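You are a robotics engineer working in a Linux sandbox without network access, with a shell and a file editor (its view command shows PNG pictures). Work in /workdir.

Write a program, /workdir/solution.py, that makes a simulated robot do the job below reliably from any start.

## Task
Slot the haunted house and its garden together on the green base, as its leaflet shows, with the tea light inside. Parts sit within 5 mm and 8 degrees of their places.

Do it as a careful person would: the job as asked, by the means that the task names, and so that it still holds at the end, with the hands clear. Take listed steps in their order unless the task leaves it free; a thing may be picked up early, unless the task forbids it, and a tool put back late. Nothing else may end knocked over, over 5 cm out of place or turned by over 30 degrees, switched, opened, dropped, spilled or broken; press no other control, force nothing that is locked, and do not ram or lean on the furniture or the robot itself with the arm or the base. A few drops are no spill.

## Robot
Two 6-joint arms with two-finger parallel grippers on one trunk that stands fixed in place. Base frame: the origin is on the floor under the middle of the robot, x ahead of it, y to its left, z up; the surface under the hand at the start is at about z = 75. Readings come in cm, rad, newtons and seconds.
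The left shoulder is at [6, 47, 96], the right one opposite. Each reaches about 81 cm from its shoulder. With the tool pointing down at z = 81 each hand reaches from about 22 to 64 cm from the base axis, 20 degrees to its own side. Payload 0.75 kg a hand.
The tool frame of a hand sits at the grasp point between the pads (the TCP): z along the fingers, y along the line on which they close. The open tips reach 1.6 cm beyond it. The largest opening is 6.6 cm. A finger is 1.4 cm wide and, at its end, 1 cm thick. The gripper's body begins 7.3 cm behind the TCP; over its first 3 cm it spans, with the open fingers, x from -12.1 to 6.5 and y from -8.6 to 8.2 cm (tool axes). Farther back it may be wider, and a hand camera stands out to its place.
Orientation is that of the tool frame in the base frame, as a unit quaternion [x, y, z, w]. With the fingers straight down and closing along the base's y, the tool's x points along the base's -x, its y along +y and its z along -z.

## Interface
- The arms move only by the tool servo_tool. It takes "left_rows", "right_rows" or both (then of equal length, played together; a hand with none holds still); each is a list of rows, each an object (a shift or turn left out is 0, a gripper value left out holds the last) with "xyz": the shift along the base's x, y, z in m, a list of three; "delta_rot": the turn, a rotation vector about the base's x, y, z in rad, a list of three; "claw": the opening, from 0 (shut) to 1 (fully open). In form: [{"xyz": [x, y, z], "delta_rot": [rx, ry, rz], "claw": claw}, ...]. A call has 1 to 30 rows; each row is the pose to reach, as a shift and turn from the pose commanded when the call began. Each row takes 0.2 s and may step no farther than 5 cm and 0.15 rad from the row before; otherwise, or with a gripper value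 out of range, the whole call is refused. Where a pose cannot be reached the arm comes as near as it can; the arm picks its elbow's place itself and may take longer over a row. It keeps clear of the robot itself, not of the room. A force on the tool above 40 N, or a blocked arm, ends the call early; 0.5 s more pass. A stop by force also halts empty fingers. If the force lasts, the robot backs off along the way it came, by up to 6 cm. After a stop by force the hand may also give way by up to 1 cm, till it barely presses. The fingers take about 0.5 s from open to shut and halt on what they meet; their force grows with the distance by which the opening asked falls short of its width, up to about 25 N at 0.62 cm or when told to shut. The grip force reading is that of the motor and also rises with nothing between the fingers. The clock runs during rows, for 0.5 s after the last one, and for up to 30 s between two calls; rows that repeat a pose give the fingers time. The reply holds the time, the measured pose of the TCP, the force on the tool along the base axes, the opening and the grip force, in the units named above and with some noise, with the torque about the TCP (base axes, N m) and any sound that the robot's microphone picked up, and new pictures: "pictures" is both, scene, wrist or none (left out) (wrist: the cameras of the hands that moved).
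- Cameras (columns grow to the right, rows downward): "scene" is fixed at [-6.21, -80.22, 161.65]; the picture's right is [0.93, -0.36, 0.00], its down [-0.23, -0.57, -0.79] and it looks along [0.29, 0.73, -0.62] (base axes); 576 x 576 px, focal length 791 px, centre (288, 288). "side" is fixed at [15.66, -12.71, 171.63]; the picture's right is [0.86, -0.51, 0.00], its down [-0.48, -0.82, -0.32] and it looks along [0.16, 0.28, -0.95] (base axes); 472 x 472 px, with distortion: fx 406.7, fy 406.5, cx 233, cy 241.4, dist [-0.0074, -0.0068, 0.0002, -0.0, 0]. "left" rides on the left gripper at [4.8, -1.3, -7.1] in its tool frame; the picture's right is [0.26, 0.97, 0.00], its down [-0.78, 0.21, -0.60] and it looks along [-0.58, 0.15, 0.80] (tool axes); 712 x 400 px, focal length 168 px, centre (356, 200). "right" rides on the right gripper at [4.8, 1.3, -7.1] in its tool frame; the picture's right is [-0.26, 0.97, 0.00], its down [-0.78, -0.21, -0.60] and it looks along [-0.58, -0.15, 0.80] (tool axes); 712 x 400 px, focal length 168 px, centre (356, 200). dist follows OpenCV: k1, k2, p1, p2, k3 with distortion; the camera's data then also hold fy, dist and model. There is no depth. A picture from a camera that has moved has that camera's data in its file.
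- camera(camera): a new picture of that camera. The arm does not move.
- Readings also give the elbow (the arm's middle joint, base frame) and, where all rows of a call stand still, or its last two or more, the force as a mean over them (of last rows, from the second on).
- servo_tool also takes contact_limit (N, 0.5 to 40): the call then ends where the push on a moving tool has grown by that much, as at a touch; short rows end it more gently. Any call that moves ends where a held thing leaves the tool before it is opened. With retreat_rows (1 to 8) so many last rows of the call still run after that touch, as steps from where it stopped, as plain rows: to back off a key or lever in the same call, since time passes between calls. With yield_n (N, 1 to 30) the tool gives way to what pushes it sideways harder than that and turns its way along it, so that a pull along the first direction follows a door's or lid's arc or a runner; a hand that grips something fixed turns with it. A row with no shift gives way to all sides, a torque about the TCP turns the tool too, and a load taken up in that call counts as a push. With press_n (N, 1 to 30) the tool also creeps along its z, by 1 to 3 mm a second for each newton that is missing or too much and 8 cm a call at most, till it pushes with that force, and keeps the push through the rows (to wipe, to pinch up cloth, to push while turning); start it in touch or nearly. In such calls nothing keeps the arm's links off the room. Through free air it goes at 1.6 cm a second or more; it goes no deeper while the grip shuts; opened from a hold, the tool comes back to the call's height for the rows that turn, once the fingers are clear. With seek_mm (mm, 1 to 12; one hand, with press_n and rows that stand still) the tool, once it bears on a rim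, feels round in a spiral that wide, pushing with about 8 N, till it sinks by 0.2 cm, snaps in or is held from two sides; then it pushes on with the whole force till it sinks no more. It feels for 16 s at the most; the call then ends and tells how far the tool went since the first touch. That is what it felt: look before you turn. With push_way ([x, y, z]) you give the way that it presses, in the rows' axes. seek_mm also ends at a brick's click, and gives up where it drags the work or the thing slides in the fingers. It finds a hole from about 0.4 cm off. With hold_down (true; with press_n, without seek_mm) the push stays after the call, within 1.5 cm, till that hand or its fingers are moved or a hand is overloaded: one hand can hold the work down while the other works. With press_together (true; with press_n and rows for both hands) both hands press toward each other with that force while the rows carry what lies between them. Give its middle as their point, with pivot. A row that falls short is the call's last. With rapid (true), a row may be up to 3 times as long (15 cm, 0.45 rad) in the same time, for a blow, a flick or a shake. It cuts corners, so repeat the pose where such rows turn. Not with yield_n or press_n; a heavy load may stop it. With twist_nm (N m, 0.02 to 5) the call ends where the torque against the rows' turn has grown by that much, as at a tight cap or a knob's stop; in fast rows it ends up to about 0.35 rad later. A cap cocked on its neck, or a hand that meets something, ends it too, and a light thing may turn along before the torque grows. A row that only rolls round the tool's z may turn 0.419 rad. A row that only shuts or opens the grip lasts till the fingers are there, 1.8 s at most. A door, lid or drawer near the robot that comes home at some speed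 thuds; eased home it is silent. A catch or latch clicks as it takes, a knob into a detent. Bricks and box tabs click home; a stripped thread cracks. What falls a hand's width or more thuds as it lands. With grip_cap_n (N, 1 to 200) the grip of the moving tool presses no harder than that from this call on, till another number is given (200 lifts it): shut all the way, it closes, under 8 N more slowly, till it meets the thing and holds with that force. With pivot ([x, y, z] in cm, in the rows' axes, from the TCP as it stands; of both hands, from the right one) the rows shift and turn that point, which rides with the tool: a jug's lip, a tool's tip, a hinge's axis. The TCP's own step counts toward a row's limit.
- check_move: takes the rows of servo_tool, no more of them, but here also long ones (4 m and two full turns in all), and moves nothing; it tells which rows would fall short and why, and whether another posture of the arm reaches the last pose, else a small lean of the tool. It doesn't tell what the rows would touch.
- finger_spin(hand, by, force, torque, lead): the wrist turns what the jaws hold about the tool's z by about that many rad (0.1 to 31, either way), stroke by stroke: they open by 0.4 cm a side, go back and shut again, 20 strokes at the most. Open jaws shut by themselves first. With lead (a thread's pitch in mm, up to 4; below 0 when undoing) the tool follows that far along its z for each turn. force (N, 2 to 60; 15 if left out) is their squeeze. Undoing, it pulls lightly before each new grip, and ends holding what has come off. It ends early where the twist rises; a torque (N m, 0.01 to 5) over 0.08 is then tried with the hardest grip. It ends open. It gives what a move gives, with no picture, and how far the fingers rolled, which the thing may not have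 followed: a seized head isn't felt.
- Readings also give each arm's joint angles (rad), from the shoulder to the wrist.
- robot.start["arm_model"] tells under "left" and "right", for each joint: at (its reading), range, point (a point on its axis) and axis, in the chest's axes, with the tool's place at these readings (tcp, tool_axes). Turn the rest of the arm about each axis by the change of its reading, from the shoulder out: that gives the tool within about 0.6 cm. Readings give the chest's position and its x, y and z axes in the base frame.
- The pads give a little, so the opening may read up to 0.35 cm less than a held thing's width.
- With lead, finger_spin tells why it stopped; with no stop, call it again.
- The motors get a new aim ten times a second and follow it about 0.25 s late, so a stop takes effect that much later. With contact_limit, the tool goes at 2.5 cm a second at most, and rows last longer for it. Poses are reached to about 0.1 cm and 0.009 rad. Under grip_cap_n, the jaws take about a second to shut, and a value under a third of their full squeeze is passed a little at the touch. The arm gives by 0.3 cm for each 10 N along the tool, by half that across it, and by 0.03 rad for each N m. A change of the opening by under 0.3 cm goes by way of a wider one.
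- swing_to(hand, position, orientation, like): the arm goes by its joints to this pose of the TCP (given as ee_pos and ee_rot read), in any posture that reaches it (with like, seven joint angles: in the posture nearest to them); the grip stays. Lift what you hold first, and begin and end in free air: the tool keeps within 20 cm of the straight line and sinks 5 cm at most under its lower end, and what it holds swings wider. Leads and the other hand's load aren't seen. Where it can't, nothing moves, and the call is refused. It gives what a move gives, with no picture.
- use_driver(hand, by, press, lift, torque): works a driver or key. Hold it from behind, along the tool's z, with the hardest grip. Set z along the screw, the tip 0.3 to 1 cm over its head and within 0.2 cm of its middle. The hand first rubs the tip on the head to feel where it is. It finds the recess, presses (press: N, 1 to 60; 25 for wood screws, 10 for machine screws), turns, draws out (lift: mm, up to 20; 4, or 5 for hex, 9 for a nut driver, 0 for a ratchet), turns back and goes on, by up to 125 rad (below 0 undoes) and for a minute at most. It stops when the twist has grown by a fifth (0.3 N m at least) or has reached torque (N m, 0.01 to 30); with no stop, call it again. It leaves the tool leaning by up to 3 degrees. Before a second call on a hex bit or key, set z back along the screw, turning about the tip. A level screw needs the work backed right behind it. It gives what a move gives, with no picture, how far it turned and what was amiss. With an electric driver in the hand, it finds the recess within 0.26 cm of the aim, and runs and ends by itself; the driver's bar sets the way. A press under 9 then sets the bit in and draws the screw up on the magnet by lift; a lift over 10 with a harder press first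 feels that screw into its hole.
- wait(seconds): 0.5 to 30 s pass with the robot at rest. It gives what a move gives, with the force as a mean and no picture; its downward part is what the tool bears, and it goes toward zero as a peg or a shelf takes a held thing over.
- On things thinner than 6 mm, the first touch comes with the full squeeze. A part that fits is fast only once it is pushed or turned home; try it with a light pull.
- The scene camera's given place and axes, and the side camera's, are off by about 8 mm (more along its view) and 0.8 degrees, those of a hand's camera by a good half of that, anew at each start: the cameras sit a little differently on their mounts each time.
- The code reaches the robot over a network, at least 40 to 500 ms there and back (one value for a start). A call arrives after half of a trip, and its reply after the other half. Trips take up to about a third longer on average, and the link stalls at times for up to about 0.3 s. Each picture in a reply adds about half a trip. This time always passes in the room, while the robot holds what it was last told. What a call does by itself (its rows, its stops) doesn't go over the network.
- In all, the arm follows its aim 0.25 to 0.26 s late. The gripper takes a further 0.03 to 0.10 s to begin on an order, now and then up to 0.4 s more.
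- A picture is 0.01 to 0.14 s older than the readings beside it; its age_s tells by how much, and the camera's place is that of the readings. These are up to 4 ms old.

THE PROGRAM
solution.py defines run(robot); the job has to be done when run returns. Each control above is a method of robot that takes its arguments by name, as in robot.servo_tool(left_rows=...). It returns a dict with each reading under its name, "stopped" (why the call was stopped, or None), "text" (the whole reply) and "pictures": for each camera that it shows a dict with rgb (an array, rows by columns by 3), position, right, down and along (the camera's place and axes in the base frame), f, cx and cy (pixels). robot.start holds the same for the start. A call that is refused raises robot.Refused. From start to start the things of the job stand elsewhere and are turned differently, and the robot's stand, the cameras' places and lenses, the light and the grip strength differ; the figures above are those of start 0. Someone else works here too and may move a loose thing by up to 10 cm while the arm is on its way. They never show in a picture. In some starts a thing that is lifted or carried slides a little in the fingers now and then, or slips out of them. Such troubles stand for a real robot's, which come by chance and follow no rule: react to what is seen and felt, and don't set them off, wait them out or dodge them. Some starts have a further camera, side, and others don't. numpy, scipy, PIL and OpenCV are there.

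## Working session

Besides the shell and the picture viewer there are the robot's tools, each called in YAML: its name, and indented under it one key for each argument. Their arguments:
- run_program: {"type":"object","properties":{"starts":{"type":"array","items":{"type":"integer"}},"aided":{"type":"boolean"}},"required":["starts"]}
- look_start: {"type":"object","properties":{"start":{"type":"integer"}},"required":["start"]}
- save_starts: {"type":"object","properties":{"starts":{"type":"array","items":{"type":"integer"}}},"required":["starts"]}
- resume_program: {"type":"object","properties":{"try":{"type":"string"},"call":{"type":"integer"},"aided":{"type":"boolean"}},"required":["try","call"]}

Start 0 reads:
time_s: 0.0
left_ee_pos: [33.88, 24.34, 107.71]
left_ee_rot: [0.001, 1.0, 0.006, -0.008]
left_wrist_force: [0.4, 0.0, -0.1]
left_wrist_torque: [-0.03, 0.02, 0.01]
left_finger_gap: 6.57
left_gripper_force: 0.0
left_joint angles: [0.679, 0.016, 0.0, 1.494, 0.002, 1.653, 0.675]
left_elbow: [10.85, 42.98, 125.77]
right_ee_pos: [35.05, -0.12, 96.05]
right_ee_rot: [-0.004, 1.0, -0.01, -0.008]
right_wrist_force: [-0.3, -1.3, -0.3]
right_wrist_torque: [-0.03, -0.01, 0.01]
right_finger_gap: 6.59
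right_gripper_force: 0.0
right_joint angles: [1.016, 0.813, 0.0, 0.635, 0.002, 1.719, 1.007]
right_elbow: [19.57, -24.88, 112.22]
chest position: [0.04, -0.04, 96.03]
chest axes: [[1.0, -0.0002, 0.0], [0.0002, 1.0, 0.0], [0.0, 0.0, 1.0]]
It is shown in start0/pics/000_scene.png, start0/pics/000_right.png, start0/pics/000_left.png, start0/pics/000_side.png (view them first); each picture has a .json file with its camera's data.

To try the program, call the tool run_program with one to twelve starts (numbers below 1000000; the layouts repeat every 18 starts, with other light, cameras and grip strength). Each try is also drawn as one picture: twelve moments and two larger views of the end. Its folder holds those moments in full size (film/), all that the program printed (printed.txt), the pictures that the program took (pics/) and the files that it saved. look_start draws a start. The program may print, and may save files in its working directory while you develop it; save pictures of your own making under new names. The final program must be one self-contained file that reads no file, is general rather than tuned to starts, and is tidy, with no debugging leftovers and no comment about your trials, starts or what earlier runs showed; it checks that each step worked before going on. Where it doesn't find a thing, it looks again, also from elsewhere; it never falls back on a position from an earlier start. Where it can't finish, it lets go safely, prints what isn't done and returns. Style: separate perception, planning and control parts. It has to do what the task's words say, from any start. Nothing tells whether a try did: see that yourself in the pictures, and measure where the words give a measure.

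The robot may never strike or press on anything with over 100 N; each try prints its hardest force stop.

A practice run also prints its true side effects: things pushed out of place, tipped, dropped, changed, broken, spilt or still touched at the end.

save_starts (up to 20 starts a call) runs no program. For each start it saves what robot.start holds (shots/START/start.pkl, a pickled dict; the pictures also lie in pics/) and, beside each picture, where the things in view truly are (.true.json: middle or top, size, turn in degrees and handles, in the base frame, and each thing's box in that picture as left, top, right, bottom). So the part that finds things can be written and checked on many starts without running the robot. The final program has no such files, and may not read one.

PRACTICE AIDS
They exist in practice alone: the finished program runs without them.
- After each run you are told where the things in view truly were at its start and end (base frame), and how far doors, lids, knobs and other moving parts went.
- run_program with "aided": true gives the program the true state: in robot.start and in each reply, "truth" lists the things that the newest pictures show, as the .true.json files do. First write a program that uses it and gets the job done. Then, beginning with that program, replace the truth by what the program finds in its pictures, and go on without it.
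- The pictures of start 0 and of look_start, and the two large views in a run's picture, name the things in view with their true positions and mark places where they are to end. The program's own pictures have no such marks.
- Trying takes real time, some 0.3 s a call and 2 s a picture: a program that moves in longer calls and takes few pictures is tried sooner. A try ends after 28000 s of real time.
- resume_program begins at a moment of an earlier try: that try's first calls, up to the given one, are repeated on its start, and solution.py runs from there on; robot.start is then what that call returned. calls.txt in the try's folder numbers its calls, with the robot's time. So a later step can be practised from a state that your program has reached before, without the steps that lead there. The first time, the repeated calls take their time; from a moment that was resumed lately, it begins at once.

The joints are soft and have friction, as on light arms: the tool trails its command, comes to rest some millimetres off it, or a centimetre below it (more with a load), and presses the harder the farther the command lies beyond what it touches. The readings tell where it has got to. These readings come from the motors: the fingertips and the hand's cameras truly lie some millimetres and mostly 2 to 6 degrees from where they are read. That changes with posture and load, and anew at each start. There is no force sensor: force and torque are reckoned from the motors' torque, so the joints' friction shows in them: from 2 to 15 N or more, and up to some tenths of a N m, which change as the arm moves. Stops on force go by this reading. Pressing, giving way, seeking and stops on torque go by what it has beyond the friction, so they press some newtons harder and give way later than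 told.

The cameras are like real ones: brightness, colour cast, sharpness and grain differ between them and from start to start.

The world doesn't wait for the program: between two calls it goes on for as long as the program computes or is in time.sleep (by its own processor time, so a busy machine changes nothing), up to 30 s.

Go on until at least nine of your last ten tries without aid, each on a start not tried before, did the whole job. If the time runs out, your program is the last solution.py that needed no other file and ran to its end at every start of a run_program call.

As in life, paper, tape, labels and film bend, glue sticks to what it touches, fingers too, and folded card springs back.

```bash
cd /workdir; ls -laR . | head -50; cat start0/pics/*.json; nproc; free -g; python3 -c "import cv2, numpy, scipy; print(cv2.__version__, numpy.__version__, scipy.__version__)"; python3 --version; pip list 2>/dev/null
```

```text
.:
total 16
drwxr-xr-x  4 agent agent 4096 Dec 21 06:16 .
drwxr-xr-x 22 root  root  4096 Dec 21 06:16 ..
drwxr-xr-x  2 agent agent 4096 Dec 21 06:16 pics
drwxr-xr-x  3 agent agent 4096 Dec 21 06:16 start0

./pics:
total 8
drwxr-xr-x 2 agent agent 4096 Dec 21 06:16 .
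drwxr-xr-x 4 agent agent 4096 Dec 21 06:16 ..

./start0:
total 12
drwxr-xr-x 3 agent agent 4096 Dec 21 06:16 .
drwxr-xr-x 4 agent agent 4096 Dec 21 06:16 ..
drwxr-xr-x 2 agent agent 4096 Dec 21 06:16 pics

./start0/pics:
total 1624
drwxr-xr-x 2 agent agent   4096 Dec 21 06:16 .
drwxr-xr-x 3 agent agent   4096 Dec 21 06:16 ..
-rw-r--r-- 1 agent agent    196 Jan  1  1970 000_left.json
-rw-r--r-- 1 agent agent 384860 Jan  1  1970 000_left.png
-rw-r--r-- 1 agent agent    195 Jan  1  1970 000_right.json
-rw-r--r-- 1 agent agent 446186 Jan  1  1970 000_right.png
-rw-r--r-- 1 agent agent    196 Jan  1  1970 000_scene.json
-rw-r--r-- 1 agent agent 471828 Jan  1  1970 000_scene.png
-rw-r--r-- 1 agent agent    272 Jan  1  1970 000_side.json
-rw-r--r-- 1 agent agent 328619 Jan  1  1970 000_side.png
{"position": [29.22, 23.15, 114.85], "right": [-0.2532, 0.9674, 0.0144], "down": [0.7857, 0.1969, 0.5865], "along": [0.5645, 0.1597, -0.8099], "f": 168.5, "cx": 356.0, "cy": 200.0, "age_s": 0.056}{"position": [30.54, 1.28, 103.13], "right": [0.25, 0.9679, -0.0244], "down": [0.7859, -0.1881, 0.5892], "along": [0.5656, -0.1664, -0.8076], "f": 168.5, "cx": 356.0, "cy": 200.0, "age_s": 0.024}{"position": [-6.21, -80.22, 161.65], "right": [0.9312, -0.3645, 0.0], "down": [-0.2251, -0.575, -0.7866], "along": [0.2867, 0.7324, -0.6175], "f": 791.3, "cx": 288.0, "cy": 288.0, "age_s": 0.028}{"position": [15.66, -12.71, 171.63], "right": [0.8631, -0.505, 0.0], "down": [-0.4786, -0.818, -0.3192], "along": [0.1612, 0.2755, -0.9477], "f": 406.7, "cx": 233.0, "cy": 241.4, "fy": 406.5, "dist": [-0.0074, -0.0068, 0.0002, -0.0, 0], "model": "radial", "age_s": 0.047}2
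               total        used        free      shared  buff/cache   available
Mem:               3           0           3           0           0           3
Swap:              0           0           0
4.12.0 2.3.5 1.16.1
Python 3.13.15
```

View /workdir/start0/pics/000_scene.png

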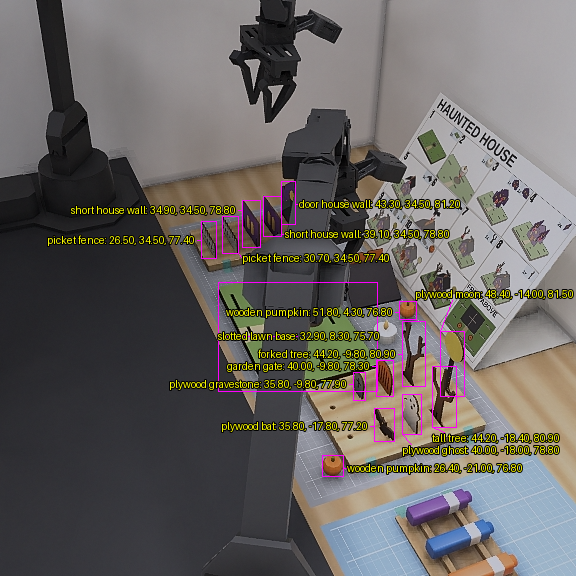

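View /workdir/start0/pics/000_right.png

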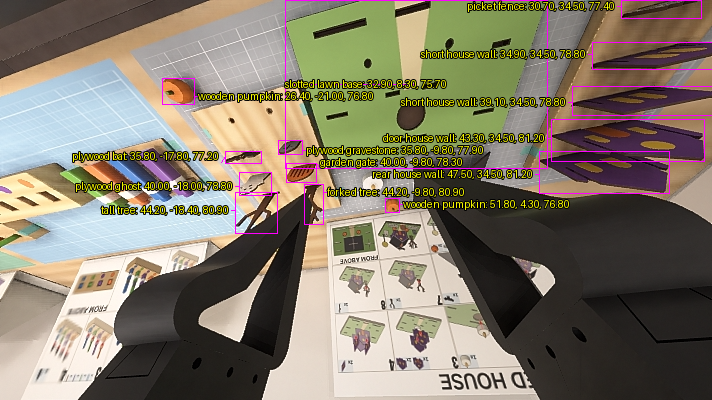

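View /workdir/start0/pics/000_left.png

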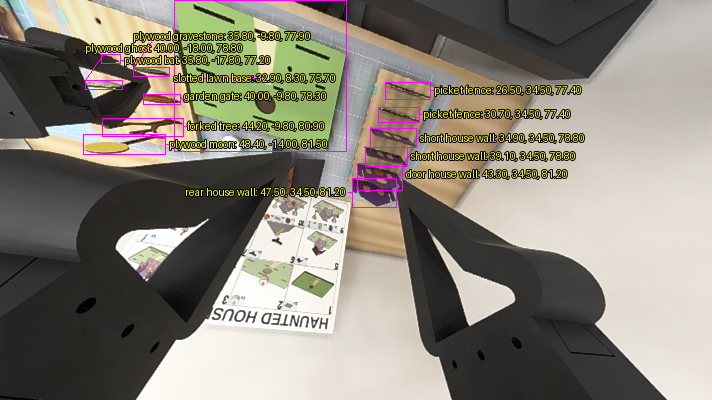

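View /workdir/start0/pics/000_side.png

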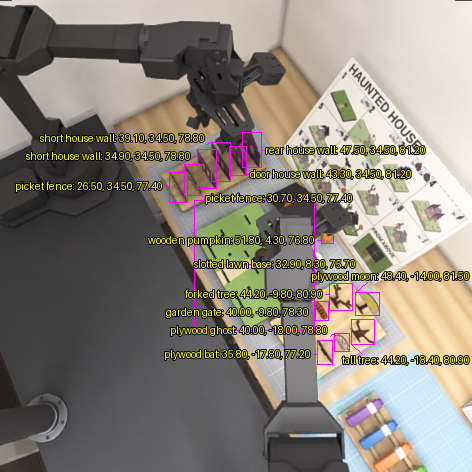

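save_starts:
  starts: [0,1,2,3,4,5,6,7,8,9,10,11,12,13,14,15,16,17]

```text
shots/0: start.pkl, pics/000_scene.true.json, pics/000_right.true.json, pics/000_left.true.json, pics/000_side.true.json
shots/1: start.pkl, pics/000_scene.true.json, pics/000_right.true.json, pics/000_left.true.json, pics/000_side.true.json
shots/2: start.pkl, pics/000_scene.true.json, pics/000_right.true.json, pics/000_left.true.json, pics/000_side.true.json
shots/3: start.pkl, pics/000_scene.true.json, pics/000_right.true.json, pics/000_left.true.json, pics/000_side.true.json
shots/4: start.pkl, pics/000_scene.true.json, pics/000_right.true.json, pics/000_left.true.json, pics/000_side.true.json
shots/5: start.pkl, pics/000_scene.true.json, pics/000_right.true.json, pics/000_left.true.json, pics/000_side.true.json
shots/6: start.pkl, pics/000_scene.true.json, pics/000_right.true.json, pics/000_left.true.json, pics/000_side.true.json
shots/7: start.pkl, pics/000_scene.true.json, pics/000_right.true.json, pics/000_left.true.json, pics/000_side.true.json
shots/8: start.pkl, pics/000_scene.true.json, pics/000_right.true.json, pics/000_left.true.json, pics/000_side.true.json
shots/9: start.pkl, pics/000_scene.true.json, pics/000_right.true.json, pics/000_left.true.json, pics/000_side.true.json
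shots/10: start.pkl, pics/000_scene.true.json, pics/000_right.true.json, pics/000_left.true.json, pics/000_side.true.json
shots/11: start.pkl, pics/000_scene.true.json, pics/000_right.true.json, pics/000_left.true.json, pics/000_side.true.json
shots/12: start.pkl, pics/000_scene.true.json, pics/000_right.true.json, pics/000_left.true.json, pics/000_side.true.json
shots/13: start.pkl, pics/000_scene.true.json, pics/000_right.true.json, pics/000_left.true.json, pics/000_side.true.json
shots/14: start.pkl, pics/000_scene.true.json, pics/000_right.true.json, pics/000_left.true.json, pics/000_side.true.json
shots/15: start.pkl, pics/000_scene.true.json, pics/000_right.true.json, pics/000_left.true.json, pics/000_side.true.json
shots/16: start.pkl, pics/000_scene.true.json, pics/000_right.true.json, pics/000_left.true.json, pics/000_side.true.json
shots/17: start.pkl, pics/000_scene.true.json, pics/000_right.true.json, pics/000_left.true.json, pics/000_side.true.json
```

```bash
cd /workdir; ls -R shots/0; for c in scene side left right; do echo $c; cat shots/0/pics/000_$c.true.json; echo; done; python3 -c "
import pickle
s=pickle.load(open('shots/0/start.pkl','rb'))
for k,v in s.items():
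    if k=='pictures':
        for c,p in v.items(): print(c,{a:(b if a!='rgb' else b.shape) for a,b in p.items()})
    else: print(k,repr(v))
"
```

```text
shots/0:
pics
start.pkl

shots/0/pics:
000_left.json
000_left.png
000_left.true.json
000_right.json
000_right.png
000_right.true.json
000_scene.json
000_scene.png
000_scene.true.json
000_side.json
000_side.png
000_side.true.json
scene
{"time_s": 0.0, "things": [{"name": "slotted lawn base", "centre": [32.9, 8.3, 75.7], "size": [27.0, 18.0, 1.5], "yaw": -92.0, "tilt": 0, "foot_top_z": [75.0, 76.5], "box": [218, 282, 377, 391]}, {"name": "rear house wall", "centre": [47.5, 34.5, 81.2], "size": [10.4, 0.3, 11.4], "yaw": -90.0, "tilt": 0, "foot_top_z": [75.5, 86.9]}, {"name": "door house wall", "centre": [43.3, 34.5, 81.2], "size": [10.4, 0.3, 11.4], "yaw": -90.0, "tilt": 0, "foot_top_z": [75.5, 86.9], "box": [281, 181, 295, 224]}, {"name": "short house wall", "centre": [39.1, 34.5, 78.8], "size": [8.8, 0.3, 6.6], "yaw": -90.0, "tilt": 0, "foot_top_z": [75.5, 82.1], "box": [263, 196, 281, 236]}, {"name": "short house wall", "centre": [34.9, 34.5, 78.8], "size": [8.8, 0.3, 6.6], "yaw": -90.0, "tilt": 0, "foot_top_z": [75.5, 82.1], "box": [242, 200, 260, 247]}, {"name": "plywood bat", "centre": [35.8, -17.8, 77.2], "size": [5.8, 0.3, 3.3], "yaw": -90.0, "tilt": 0, "foot_top_z": [75.6, 78.9], "box": [374, 408, 394, 441]}, {"name": "forked tree", "centre": [44.2, -9.8, 80.9], "size": [6.1, 0.3, 10.8], "yaw": -90.0, "tilt": 0, "foot_top_z": [75.5, 86.3], "box": [402, 321, 425, 386]}, {"name": "tall tree", "centre": [44.2, -18.4, 80.9], "size": [5.8, 0.3, 10.8], "yaw": -90.0, "tilt": 0, "foot_top_z": [75.5, 86.3], "box": [432, 366, 456, 427]}, {"name": "plywood moon", "centre": [48.4, -14.0, 81.5], "size": [4.6, 0.3, 12.1], "yaw":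 -90.0, "tilt": 0, "foot_top_z": [75.5, 87.6], "box": [440, 331, 464, 396]}, {"name": "plywood ghost", "centre": [40.0, -18.0, 78.8], "size": [4.4, 0.3, 6.6], "yaw": -90.0, "tilt": 0, "foot_top_z": [75.5, 82.1], "box": [402, 394, 421, 434]}, {"name": "plywood gravestone", "centre": [35.8, -9.8, 77.9], "size": [2.8, 0.3, 4.8], "yaw": -90.0, "tilt": 0, "foot_top_z": [75.5, 80.3], "box": [353, 372, 365, 400]}, {"name": "picket fence", "centre": [30.7, 34.5, 77.4], "size": [8.4, 0.3, 3.9], "yaw": -90.0, "tilt": 0, "foot_top_z": [75.5, 79.4], "box": [222, 216, 238, 253]}, {"name": "picket fence", "centre": [26.5, 34.5, 77.4], "size": [8.4, 0.3, 3.9], "yaw": -90.0, "tilt": 0, "foot_top_z": [75.5, 79.4], "box": [201, 221, 216, 258]}, {"name": "garden gate", "centre": [40.0, -9.8, 78.3], "size": [4.4, 0.3, 5.6], "yaw": -90.0, "tilt": 0, "foot_top_z": [75.5, 81.1], "box": [376, 360, 393, 396]}, {"name": "wooden pumpkin", "centre": [51.8, 4.3, 76.8], "size": [2.8, 2.8, 3.6], "yaw": -88.0, "tilt": 0, "foot_top_z": [75.0, 78.6], "box": [399, 301, 416, 319]}, {"name": "wooden pumpkin", "centre": [26.4, -21.0, 76.8], "size": [2.8, 2.8, 3.6], "yaw": 132.0, "tilt": 0, "foot_top_z": [75.0, 78.6], "box": [322, 455, 343, 476]}]}
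side
{"time_s": 0.0, "things": [{"name": "slotted lawn base", "centre": [32.9, 8.3, 75.7], "size": [27.0, 18.0, 1.5], "yaw": -92.0, "tilt": 0, "foot_top_z": [75.0, 76.5], "box": [194, 200, 314, 330]}, {"name": "rear house wall", "centre": [47.5, 34.5, 81.2], "size": [10.4, 0.3, 11.4], "yaw": -90.0, "tilt": 0, "foot_top_z": [75.5, 86.9], "box": [242, 132, 261, 167]}, {"name": "door house wall", "centre": [43.3, 34.5, 81.2], "size": [10.4, 0.3, 11.4], "yaw": -90.0, "tilt": 0, "foot_top_z": [75.5, 86.9], "box": [229, 146, 246, 175]}, {"name": "short house wall", "centre": [39.1, 34.5, 78.8], "size": [8.8, 0.3, 6.6], "yaw": -90.0, "tilt": 0, "foot_top_z": [75.5, 82.1], "box": [211, 142, 230, 181]}, {"name": "short house wall", "centre": [34.9, 34.5, 78.8], "size": [8.8, 0.3, 6.6], "yaw": -90.0, "tilt": 0, "foot_top_z": [75.5, 82.1], "box": [197, 149, 216, 188]}, {"name": "plywood bat", "centre": [35.8, -17.8, 77.2], "size": [5.8, 0.3, 3.3], "yaw": -90.0, "tilt": 0, "foot_top_z": [75.6, 78.9], "box": [317, 340, 332, 364]}, {"name": "forked tree", "centre": [44.2, -9.8, 80.9], "size": [6.1, 0.3, 10.8], "yaw": -90.0, "tilt": 0, "foot_top_z": [75.5, 86.3], "box": [329, 283, 352, 310]}, {"name": "tall tree", "centre": [44.2, -18.4, 80.9], "size": [5.8, 0.3, 10.8], "yaw": -90.0, "tilt": 0, "foot_top_z": [75.5, 86.3], "box": [351, 319, 374, 344]}, {"name": "plywood moon", "centre": [48.4, -14.0, 81.5], "size": [4.6, 0.3, 12.1], "yaw": -90.0, "tilt": 0, "foot_top_z": [75.5, 87.6], "box": [355, 292, 379, 315]}, {"name": "plywood ghost", "centre": [40.0, -18.0, 78.8], "size": [4.4, 0.3, 6.6], "yaw": -90.0, "tilt": 0, "foot_top_z": [75.5, 82.1], "box": [334, 333, 349, 351]}, {"name": "plywood gravestone", "centre": [35.8, -9.8, 77.9], "size": [2.8, 0.3, 4.8], "yaw": -90.0, "tilt": 0, "foot_top_z":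 [75.5, 80.3]}, {"name": "picket fence", "centre": [30.7, 34.5, 77.4], "size": [8.4, 0.3, 3.9], "yaw": -90.0, "tilt": 0, "foot_top_z": [75.5, 79.4], "box": [184, 164, 201, 195]}, {"name": "picket fence", "centre": [26.5, 34.5, 77.4], "size": [8.4, 0.3, 3.9], "yaw": -90.0, "tilt": 0, "foot_top_z": [75.5, 79.4], "box": [169, 172, 187, 202]}, {"name": "garden gate", "centre": [40.0, -9.8, 78.3], "size": [4.4, 0.3, 5.6], "yaw": -90.0, "tilt": 0, "foot_top_z": [75.5, 81.1], "box": [315, 301, 328, 320]}, {"name": "wooden pumpkin", "centre": [51.8, 4.3, 76.8], "size": [2.8, 2.8, 3.6], "yaw": -88.0, "tilt": 0, "foot_top_z": [75.0, 78.6], "box": [321, 233, 333, 243]}, {"name": "wooden pumpkin", "centre": [26.4, -21.0, 76.8], "size": [2.8, 2.8, 3.6], "yaw": 132.0, "tilt": 0, "foot_top_z": [75.0, 78.6]}]}
left
{"time_s": 0.0, "things": [{"name": "slotted lawn base", "centre": [32.9, 8.3, 75.7], "size": [27.0, 18.0, 1.5], "yaw": -92.0, "tilt": 0, "foot_top_z": [75.0, 76.5], "box": [174, 0, 346, 151]}, {"name": "rear house wall", "centre": [47.5, 34.5, 81.2], "size": [10.4, 0.3, 11.4], "yaw": -90.0, "tilt": 0, "foot_top_z": [75.5, 86.9], "box": [352, 178, 396, 207]}, {"name": "door house wall", "centre": [43.3, 34.5, 81.2], "size": [10.4, 0.3, 11.4], "yaw": -90.0, "tilt": 0, "foot_top_z": [75.5, 86.9], "box": [357, 163, 402, 190]}, {"name": "short house wall", "centre": [39.1, 34.5, 78.8], "size": [8.8, 0.3, 6.6], "yaw": -90.0, "tilt": 0, "foot_top_z": [75.5, 82.1], "box": [365, 147, 407, 166]}, {"name": "short house wall", "centre": [34.9, 34.5, 78.8], "size": [8.8, 0.3, 6.6], "yaw": -90.0, "tilt": 0, "foot_top_z": [75.5, 82.1], "box": [370, 128, 416, 147]}, {"name": "plywood bat", "centre": [35.8, -17.8, 77.2], "size": [5.8, 0.3, 3.3], "yaw": -90.0, "tilt": 0, "foot_top_z": [75.6,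 78.9], "box": [101, 54, 120, 63]}, {"name": "forked tree", "centre": [44.2, -9.8, 80.9], "size": [6.1, 0.3, 10.8], "yaw": -90.0, "tilt": 0, "foot_top_z": [75.5, 86.3], "box": [102, 118, 183, 136]}, {"name": "tall tree", "centre": [44.2, -18.4, 80.9], "size": [5.8, 0.3, 10.8], "yaw": -90.0, "tilt": 0, "foot_top_z": [75.5, 86.3]}, {"name": "plywood moon", "centre": [48.4, -14.0, 81.5], "size": [4.6, 0.3, 12.1], "yaw": -90.0, "tilt": 0, "foot_top_z": [75.5, 87.6], "box": [83, 134, 165, 154]}, {"name": "plywood ghost", "centre": [40.0, -18.0, 78.8], "size": [4.4, 0.3, 6.6], "yaw": -90.0, "tilt": 0, "foot_top_z": [75.5, 82.1], "box": [85, 80, 122, 89]}, {"name": "plywood gravestone", "centre": [35.8, -9.8, 77.9], "size": [2.8, 0.3, 4.8], "yaw": -90.0, "tilt": 0, "foot_top_z": [75.5, 80.3], "box": [133, 67, 169, 76]}, {"name": "picket fence", "centre": [30.7, 34.5, 77.4], "size": [8.4, 0.3, 3.9], "yaw": -90.0, "tilt": 0, "foot_top_z": [75.5, 79.4], "box": [378, 107, 419, 122]}, {"name": "picket fence", "centre": [26.5, 34.5, 77.4], "size": [8.4, 0.3, 3.9], "yaw": -90.0, "tilt": 0, "foot_top_z": [75.5, 79.4], "box": [385, 82, 430, 99]}, {"name": "garden gate", "centre": [40.0, -9.8, 78.3], "size": [4.4, 0.3, 5.6], "yaw": -90.0, "tilt": 0, "foot_top_z": [75.5, 81.1], "box": [143, 94, 180, 104]}, {"name": "wooden pumpkin", "centre": [51.8, 4.3, 76.8], "size": [2.8, 2.8, 3.6], "yaw": -88.0, "tilt": 0, "foot_top_z": [75.0, 78.6]}, {"name": "wooden pumpkin", "centre": [26.4, -21.0, 76.8], "size": [2.8, 2.8, 3.6], "yaw": 132.0, "tilt": 0, "foot_top_z": [75.0, 78.6]}]}
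right
{"time_s": 0.0, "things": [{"name": "slotted lawn base", "centre": [32.9, 8.3, 75.7], "size": [27.0, 18.0, 1.5], "yaw": -92.0, "tilt": 0, "foot_top_z": [75.0, 76.5], "box": [285, 0, 547, 168]}, {"name": "rear house wall", "centre": [47.5, 34.5, 81.2], "size": [10.4, 0.3, 11.4], "yaw": -90.0, "tilt": 0, "foot_top_z": [75.5, 86.9], "box": [539, 151, 669, 193]}, {"name": "door house wall", "centre": [43.3, 34.5, 81.2], "size": [10.4, 0.3, 11.4], "yaw": -90.0, "tilt": 0, "foot_top_z": [75.5, 86.9], "box": [551, 119, 704, 161]}, {"name": "short house wall", "centre": [39.1, 34.5, 78.8], "size": [8.8, 0.3, 6.6], "yaw": -90.0, "tilt": 0, "foot_top_z": [75.5, 82.1], "box": [572, 86, 712, 115]}, {"name": "short house wall", "centre": [34.9, 34.5, 78.8], "size": [8.8, 0.3, 6.6], "yaw": -90.0, "tilt": 0, "foot_top_z": [75.5, 82.1], "box": [592, 42, 712, 69]}, {"name": "plywood bat", "centre": [35.8, -17.8, 77.2], "size": [5.8, 0.3, 3.3], "yaw": -90.0, "tilt": 0, "foot_top_z": [75.6, 78.9], "box": [225, 151, 261, 163]}, {"name": "forked tree", "centre": [44.2, -9.8, 80.9], "size": [6.1, 0.3, 10.8], "yaw": -90.0, "tilt": 0, "foot_top_z": [75.5, 86.3], "box": [304, 184, 323, 224]}, {"name": "tall tree", "centre": [44.2, -18.4, 80.9], "size": [5.8, 0.3, 10.8], "yaw": -90.0, "tilt": 0, "foot_top_z": [75.5, 86.3], "box": [235, 192, 277, 233]}, {"name": "plywood moon", "centre": [48.4, -14.0, 81.5], "size": [4.6, 0.3, 12.1], "yaw": -90.0, "tilt": 0, "foot_top_z": [75.5, 87.6]}, {"name": "plywood ghost", "centre": [40.0, -18.0, 78.8], "size": [4.4, 0.3, 6.6], "yaw": -90.0, "tilt": 0, "foot_top_z": [75.5, 82.1], "box": [239, 172, 271, 195]}, {"name": "plywood gravestone", "centre": [35.8, -9.8, 77.9], "size": [2.8, 0.3, 4.8], "yaw": -90.0, "tilt": 0, "foot_top_z": [75.5, 80.3], "box":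 [278, 140, 302, 154]}, {"name": "picket fence", "centre": [30.7, 34.5, 77.4], "size": [8.4, 0.3, 3.9], "yaw": -90.0, "tilt": 0, "foot_top_z": [75.5, 79.4], "box": [621, 0, 701, 18]}, {"name": "picket fence", "centre": [26.5, 34.5, 77.4], "size": [8.4, 0.3, 3.9], "yaw": -90.0, "tilt": 0, "foot_top_z": [75.5, 79.4]}, {"name": "garden gate", "centre": [40.0, -9.8, 78.3], "size": [4.4, 0.3, 5.6], "yaw": -90.0, "tilt": 0, "foot_top_z": [75.5, 81.1], "box": [286, 163, 316, 182]}, {"name": "wooden pumpkin", "centre": [51.8, 4.3, 76.8], "size": [2.8, 2.8, 3.6], "yaw": -88.0, "tilt": 0, "foot_top_z": [75.0, 78.6], "box": [385, 198, 399, 212]}, {"name": "wooden pumpkin", "centre": [26.4, -21.0, 76.8], "size": [2.8, 2.8, 3.6], "yaw": 132.0, "tilt": 0, "foot_top_z": [75.0, 78.6], "box": [162, 78, 194, 104]}]}
stopped None
text 'time_s: 0.0\nleft_ee_pos: [33.88, 24.34, 107.71]\nleft_ee_rot: [0.001, 1.0, 0.006, -0.008]\nleft_wrist_force: [0.4, 0.0, -0.1]\nleft_wrist_torque: [-0.03, 0.02, 0.01]\nleft_finger_gap: 6.57\nleft_gripper_force: 0.0\nleft_joint angles: [0.679, 0.016, 0.0, 1.494, 0.002, 1.653, 0.675]\nleft_elbow: [10.85, 42.98, 125.77]\nright_ee_pos: [35.05, -0.12, 96.05]\nright_ee_rot: [-0.004, 1.0, -0.01, -0.008]\nright_wrist_force: [-0.3, -1.3, -0.3]\nright_wrist_torque: [-0.03, -0.01, 0.01]\nright_finger_gap: 6.59\nright_gripper_force: 0.0\nright_joint angles: [1.016, 0.813, 0.0, 0.635, 0.002, 1.719, 1.007]\nright_elbow: [19.57, -24.88, 112.22]\nchest position: [0.04, -0.04, 96.03]\nchest axes: [[1.0, -0.0002, 0.0], [0.0002, 1.0, 0.0], [0.0, 0.0, 1.0]]'
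time_s 0.0
left_ee_pos [33.88, 24.34, 107.71]
left_ee_rot [0.001, 1.0, 0.006, -0.008]
left_wrist_force [0.4, 0.0, -0.1]
left_wrist_torque [-0.03, 0.02, 0.01]
left_finger_gap 6.57
left_gripper_force 0.0
left_joint angles [0.679, 0.016, 0.0, 1.494, 0.002, 1.653, 0.675]
left_elbow [10.85, 42.98, 125.77]
right_ee_pos [35.05, -0.12, 96.05]
right_ee_rot [-0.004, 1.0, -0.01, -0.008]
right_wrist_force [-0.3, -1.3, -0.3]
right_wrist_torque [-0.03, -0.01, 0.01]
right_finger_gap 6.59
right_gripper_force 0.0
right_joint angles [1.016, 0.813, 0.0, 0.635, 0.002, 1.719, 1.007]
right_elbow [19.57, -24.88, 112.22]
chest position [0.04, -0.04, 96.03]
chest axes [[1.0, -0.0002, 0.0], [0.0002, 1.0, 0.0], [0.0, 0.0, 1.0]]
scene {'position': array([ -6.21, -80.22, 161.65]), 'right': array([ 0.9312, -0.3645,  0.    ]), 'down': array([-0.2251, -0.575 , -0.7866]), 'along': array([ 0.2867,  0.7324, -0.6175]), 'f': 791.3, 'cx': 288.0, 'cy': 288.0, 'age_s': 0.028, 'rgb': (576, 576, 3)}
right {'position': array([ 30.54,   1.28, 103.13]), 'right': array([ 0.25  ,  0.9679, -0.0244]), 'down': array([ 0.7859, -0.1881,  0.5892]), 'along': array([ 0.5656, -0.1664, -0.8076]), 'f': 168.5, 'cx': 356.0, 'cy': 200.0, 'age_s': 0.024, 'rgb': (400, 712, 3)}
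left {'position': array([ 29.22,  23.15, 114.85]), 'right': array([-0.2532,  0.9674,  0.0144]), 'down': array([0.7857, 0.1969, 0.5865]), 'along': array([ 0.5645,  0.1597, -0.8099]), 'f': 168.5, 'cx': 356.0, 'cy': 200.0, 'age_s': 0.056, 'rgb': (400, 712, 3)}
side {'position': array([ 15.66, -12.71, 171.63]), 'right': array([ 0.8631, -0.505 ,  0.    ]), 'down': array([-0.4786, -0.818 , -0.3192]), 'along': array([ 0.1612,  0.2755, -0.9477]), 'f': 406.7, 'cx': 233.0, 'cy': 241.4, 'fy': 406.5, 'dist': array([-0.0074, -0.0068,  0.0002, -0.    ,  0.    ]), 'model': 'radial', 'age_s': 0.047, 'rgb': (472, 472, 3)}
```

```bash
cd /workdir; mkdir -p dev; cat > dev/mont.py <<'E'
import cv2,sys,numpy as np,pickle
def mont(ims,cols,scale=1,labels=None):
    ims=[cv2.resize(i,None,fx=scale,fy=scale,interpolation=cv2.INTER_CUBIC if scale>1 else cv2.INTER_AREA) for i in ims]
    h=max(i.shape[0] for i in ims);w=max(i.shape[1] for i in ims)
    rows=(len(ims)+cols-1)//cols
    o=np.zeros((rows*h,cols*w,3),np.uint8)
    for k,i in enumerate(ims):
        y,x=(k//cols)*h,(k%cols)*w
        o[y:y+i.shape[0],x:x+i.shape[1]]=i
        if labels: cv2.putText(o,str(labels[k]),(x+4,y+16),0,0.55,(0,255,255),2)
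    return o
E
python3 -c "
import sys;sys.path.insert(0,'dev')
from mont import *
for j in range(2):
  ims=[cv2.imread(f'shots/{i}/pics/000_scene.png') for i in range(9*j,9*j+9)]
  cv2.imwrite(f'dev/m{j}.png',mont(ims,3,1,list(range(9*j,9*j+9))))
import json,glob
for i in range(18):
    T={}
    for f in glob.glob(f'shots/{i}/pics/*.true.json'):
        for t in json.load(open(f))['things']:
            T[(t['name'],tuple(t['centre']))]=t
    print(i)
    for k,t in sorted(T.items()): print('   ',t['name'],t['centre'],t['size'],t['yaw'],t['tilt'], {a:b for a,b in t.items() if a not in ('name','centre','size','yaw','tilt','box','foot_top_z')} or '')
" | head -130
```

```text
0
    door house wall [43.3, 34.5, 81.2] [10.4, 0.3, 11.4] -90.0 0 
    forked tree [44.2, -9.8, 80.9] [6.1, 0.3, 10.8] -90.0 0 
    garden gate [40.0, -9.8, 78.3] [4.4, 0.3, 5.6] -90.0 0 
    picket fence [26.5, 34.5, 77.4] [8.4, 0.3, 3.9] -90.0 0 
    picket fence [30.7, 34.5, 77.4] [8.4, 0.3, 3.9] -90.0 0 
    plywood bat [35.8, -17.8, 77.2] [5.8, 0.3, 3.3] -90.0 0 
    plywood ghost [40.0, -18.0, 78.8] [4.4, 0.3, 6.6] -90.0 0 
    plywood gravestone [35.8, -9.8, 77.9] [2.8, 0.3, 4.8] -90.0 0 
    plywood moon [48.4, -14.0, 81.5] [4.6, 0.3, 12.1] -90.0 0 
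    rear house wall [47.5, 34.5, 81.2] [10.4, 0.3, 11.4] -90.0 0 
    short house wall [34.9, 34.5, 78.8] [8.8, 0.3, 6.6] -90.0 0 
    short house wall [39.1, 34.5, 78.8] [8.8, 0.3, 6.6] -90.0 0 
    slotted lawn base [32.9, 8.3, 75.7] [27.0, 18.0, 1.5] -92.0 0 
    tall tree [44.2, -18.4, 80.9] [5.8, 0.3, 10.8] -90.0 0 
    wooden pumpkin [26.4, -21.0, 76.8] [2.8, 2.8, 3.6] 132.0 0 
    wooden pumpkin [51.8, 4.3, 76.8] [2.8, 2.8, 3.6] -88.0 0 
1
    door house wall [53.3, 34.5, 81.2] [10.4, 0.3, 11.4] -90.0 0 
    forked tree [54.2, -9.8, 80.9] [6.1, 0.3, 10.8] -90.0 0 
    garden gate [50.0, -9.8, 78.3] [4.4, 0.3, 5.6] -90.0 0 
    picket fence [36.5, 34.5, 77.4] [8.4, 0.3, 3.9] -90.0 0 
    picket fence [40.7, 34.5, 77.4] [8.4, 0.3, 3.9] -90.0 0 
    plywood bat [45.8, -17.8, 77.2] [5.8, 0.3, 3.3] -90.0 0 
    plywood ghost [50.0, -18.0, 78.8] [4.4, 0.3, 6.6] -90.0 0 
    plywood gravestone [45.8, -9.8, 77.9] [2.8, 0.3, 4.8] -90.0 0 
    plywood moon [58.4, -14.0, 81.5] [4.6, 0.3, 12.1] -90.0 0 
    rear house wall [57.5, 34.5, 81.2] [10.4, 0.3, 11.4] -90.0 0 
    short house wall [44.9, 34.5, 78.8] [8.8, 0.3, 6.6] -90.0 0 
    short house wall [49.1, 34.5, 78.8] [8.8, 0.3, 6.6] -90.0 0 
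    slotted lawn base [42.5, 10.5, 75.7] [27.0, 18.0, 1.5] -97.0 0 
    tall tree [54.2, -18.4, 80.9] [5.8, 0.3, 10.8] -90.0 0 
    wooden pumpkin [31.2, -24.6, 76.3] [2.8, 2.8, 3.6] 67.0 48 
    wooden pumpkin [54.1, -24.5, 76.8] [2.8, 2.8, 3.6] -38.0 0 
2
    door house wall [48.3, 34.5, 81.2] [10.4, 0.3, 11.4] -90.0 0 
    forked tree [49.2, -9.8, 80.9] [6.1, 0.3, 10.8] -90.0 0 
    garden gate [45.0, -9.8, 78.3] [4.4, 0.3, 5.6] -90.0 0 
    picket fence [31.5, 34.5, 77.4] [8.4, 0.3, 3.9] -90.0 0 
    picket fence [35.7, 34.5, 77.4] [8.4, 0.3, 3.9] -90.0 0 
    plywood bat [40.8, -17.8, 77.2] [5.8, 0.3, 3.3] -90.0 0 
    plywood ghost [45.0, -18.0, 78.8] [4.4, 0.3, 6.6] -90.0 0 
    plywood gravestone [40.8, -9.8, 77.9] [2.8, 0.3, 4.8] -90.0 0 
    plywood moon [53.4, -14.0, 81.5] [4.6, 0.3, 12.1] -90.0 0 
    rear house wall [52.5, 34.5, 81.2] [10.4, 0.3, 11.4] -90.0 0 
    short house wall [39.9, 34.5, 78.8] [8.8, 0.3, 6.6] -90.0 0 
    short house wall [44.1, 34.5, 78.8] [8.8, 0.3, 6.6] -90.0 0 
    slotted lawn base [37.9, 10.9, 75.7] [27.0, 18.0, 1.5] -84.0 0 
    tall tree [49.2, -18.4, 80.9] [5.8, 0.3, 10.8] -90.0 0 
    wooden pumpkin [29.0, -15.8, 76.8] [2.8, 2.8, 3.6] 98.0 0 
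    wooden pumpkin [56.2, -25.8, 76.8] [2.8, 2.8, 3.6] -94.0 0 
3
    door house wall [43.3, 39.5, 81.2] [10.4, 0.3, 11.4] -90.0 0 
    forked tree [44.2, -4.8, 80.9] [6.1, 0.3, 10.8] -90.0 0 
    garden gate [40.0, -4.8, 78.3] [4.4, 0.3, 5.6] -90.0 0 
    picket fence [26.5, 39.5, 77.4] [8.4, 0.3, 3.9] -90.0 0 
    picket fence [30.7, 39.5, 77.4] [8.4, 0.3, 3.9] -90.0 0 
    plywood bat [35.8, -12.8, 77.2] [5.8, 0.3, 3.3] -90.0 0 
    plywood ghost [40.0, -13.0, 78.8] [4.4, 0.3, 6.6] -90.0 0 
    plywood gravestone [35.8, -4.8, 77.9] [2.8, 0.3, 4.8] -90.0 0 
    plywood moon [48.4, -9.0, 81.5] [4.6, 0.3, 12.1] -90.0 0 
    rear house wall [47.5, 39.5, 81.2] [10.4, 0.3, 11.4] -90.0 0 
    short house wall [34.9, 39.5, 78.8] [8.8, 0.3, 6.6] -90.0 0 
    short house wall [39.1, 39.5, 78.8] [8.8, 0.3, 6.6] -90.0 0 
    slotted lawn base [32.7, 16.2, 75.7] [27.0, 18.0, 1.5] -88.0 0 
    tall tree [44.2, -13.4, 80.9] [5.8, 0.3, 10.8] -90.0 0 
    wooden pumpkin [24.1, -15.5, 76.8] [2.8, 2.8, 3.6] -108.0 0 
    wooden pumpkin [47.6, -19.3, 76.3] [2.8, 2.8, 3.6] 131.0 48 
4
    door house wall [48.3, 39.5, 81.2] [10.4, 0.3, 11.4] -90.0 0 
    forked tree [49.2, -4.8, 80.9] [6.1, 0.3, 10.8] -90.0 0 
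    garden gate [45.0, -4.8, 78.3] [4.4, 0.3, 5.6] -90.0 0 
    picket fence [31.5, 39.5, 77.4] [8.4, 0.3, 3.9] -90.0 0 
    picket fence [35.7, 39.5, 77.4] [8.4, 0.3, 3.9] -90.0 0 
    plywood bat [40.8, -12.8, 77.2] [5.8, 0.3, 3.3] -90.0 0 
    plywood ghost [45.0, -13.0, 78.8] [4.4, 0.3, 6.6] -90.0 0 
    plywood gravestone [40.8, -4.8, 77.9] [2.8, 0.3, 4.8] -90.0 0 
    plywood moon [53.4, -9.0, 81.5] [4.6, 0.3, 12.1] -90.0 0 
    rear house wall [52.5, 39.5, 81.2] [10.4, 0.3, 11.4] -90.0 0 
    short house wall [39.9, 39.5, 78.8] [8.8, 0.3, 6.6] -90.0 0 
    short house wall [44.1, 39.5, 78.8] [8.8, 0.3, 6.6] -90.0 0 
    slotted lawn base [37.5, 14.0, 75.7] [27.0, 18.0, 1.5] -86.0 0 
    tall tree [49.2, -13.4, 80.9] [5.8, 0.3, 10.8] -90.0 0 
    wooden pumpkin [56.4, 0.5, 76.8] [2.8, 2.8, 3.6] 57.0 0 
    wooden pumpkin [60.2, -10.7, 76.8] [2.8, 2.8, 3.6] -122.0 0 
5
    door house wall [53.3, 34.5, 81.2] [10.4, 0.3, 11.4] -90.0 0 
    forked tree [54.2, -9.8, 80.9] [6.1, 0.3, 10.8] -90.0 0 
    garden gate [50.0, -9.8, 78.3] [4.4, 0.3, 5.6] -90.0 0 
    picket fence [36.5, 34.5, 77.4] [8.4, 0.3, 3.9] -90.0 0 
    picket fence [40.7, 34.5, 77.4] [8.4, 0.3, 3.9] -90.0 0 
    plywood bat [45.8, -17.8, 77.2] [5.8, 0.3, 3.3] -90.0 0 
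    plywood ghost [50.0, -18.0, 78.8] [4.4, 0.3, 6.6] -90.0 0 
    plywood gravestone [45.8, -9.8, 77.9] [2.8, 0.3, 4.8] -90.0 0 
    plywood moon [58.4, -14.0, 81.5] [4.6, 0.3, 12.1] -90.0 0 
    rear house wall [57.5, 34.5, 81.2] [10.4, 0.3, 11.4] -90.0 0 
    short house wall [44.9, 34.5, 78.8] [8.8, 0.3, 6.6] -90.0 0 
    short house wall [49.1, 34.5, 78.8] [8.8, 0.3, 6.6] -90.0 0 
    slotted lawn base [42.6, 12.0, 75.7] [27.0, 18.0, 1.5] -90.0 0 
    tall tree [54.2, -18.4, 80.9] [5.8, 0.3, 10.8] -90.0 0 
    wooden pumpkin [63.6, -8.0, 76.3] [2.8, 2.8, 3.6] -96.0 104 
    wooden pumpkin [65.3, -23.5, 76.4] [2.8, 2.8, 3.6] -99.0 47 
6
    door house wall [38.3, 39.5, 81.2] [10.4, 0.3, 11.4] -90.0 0 
    forked tree [39.2, -4.8, 80.9] [6.1, 0.3, 10.8] -90.0 0 
    garden gate [35.0, -4.8, 78.3] [4.4, 0.3, 5.6] -90.0 0 
    picket fence [21.5, 39.5, 77.4] [8.4, 0.3, 3.9] -90.0 0 
    picket fence [25.7, 39.5, 77.4] [8.4, 0.3, 3.9] -90.0 0 
    plywood bat [30.8, -12.8, 77.2] [5.8, 0.3, 3.3] -90.0 0 
    plywood ghost [35.0, -13.0, 78.8] [4.4, 0.3, 6.6] -90.0 0 
    plywood gravestone [30.8, -4.8, 77.9] [2.8, 0.3, 4.8] -90.0 0 
    plywood moon [43.4, -9.0, 81.5] [4.6, 0.3, 12.1] -90.0 0 
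    rear house wall [42.5, 39.5, 81.2] [10.4, 0.3, 11.4] -90.0 0 
    short house wall [29.9, 39.5, 78.8] [8.8, 0.3, 6.6] -90.0 0 
    short house wall [34.1, 39.5, 78.8] [8.8, 0.3, 6.6] -90.0 0 
    slotted lawn base [28.4, 16.5, 75.7] [27.0, 18.0, 1.5] -90.0 0 
    tall tree [39.2, -13.4, 80.9] [5.8, 0.3, 10.8] -90.0 0 
    wooden pumpkin [19.9, -4.2, 76.3] [2.8, 2.8, 3.6] 129.0 48 
    wooden pumpkin [34.2, -20.6, 76.8] [2.8, 2.8, 3.6] 35.0 0 
7
    door house wall [48.3, 34.5, 81.2] [10.4, 0.3, 11.4] -90.0 0 
    forked tree [49.2, -9.8, 80.9] [6.1, 0.3, 10.8] -90.0 0 
    garden gate [45.0, -9.8, 78.3] [4.4, 0.3, 5.6] -90.0 0 
    picket fence [31.5, 34.5, 77.4] [8.4, 0.3, 3.9] -90.0 0 
    picket fence [35.7, 34.5, 77.4] [8.4, 0.3, 3.9] -90.0 0 
    plywood bat [40.8, -17.8, 77.2] [5.8, 0.3, 3.3] -90.0 0 
    plywood ghost [45.0, -18.0, 78.8] [4.4, 0.3, 6.6] -90.0 0 
    plywood gravestone [40.8, -9.8, 77.9] [2.8, 0.3, 4.8] -90.0 0 
    plywood moon [53.4, -14.0, 81.5] [4.6, 0.3, 12.1] -90.0 0 
    rear house wall [52.5, 34.5, 81.2] [10.4, 0.3, 11.4] -90.0 0 Traceback (most recent call last):
  File "<string>", line 14, in <module>
    for k,t in sorted(T.items()): print('   ',t['name'],t['centre'],t['size'],t['yaw'],t['tilt'], {a:b for a,b in t.items() if a not in ('name','centre','size','yaw','tilt','box','foot_top_z')} or '')
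                                  ~~~~~^^^^^^^^^^^^^^^^^^^^^^^^^^^^^^^^^^^^^^^^^^^^^^^^^^^^^^^^^^^^^^^^^^^^^^^^^^^^^^^^^^^^^^^^^^^^^^^^^^^^^^^^^^^^^^^^^^^^^^^^^^^^^^^^^^^^^^^^^^^^^^^^^^^^^^^^^^^^^^^^^
BrokenPipeError: [Errno 32] Broken pipe
```

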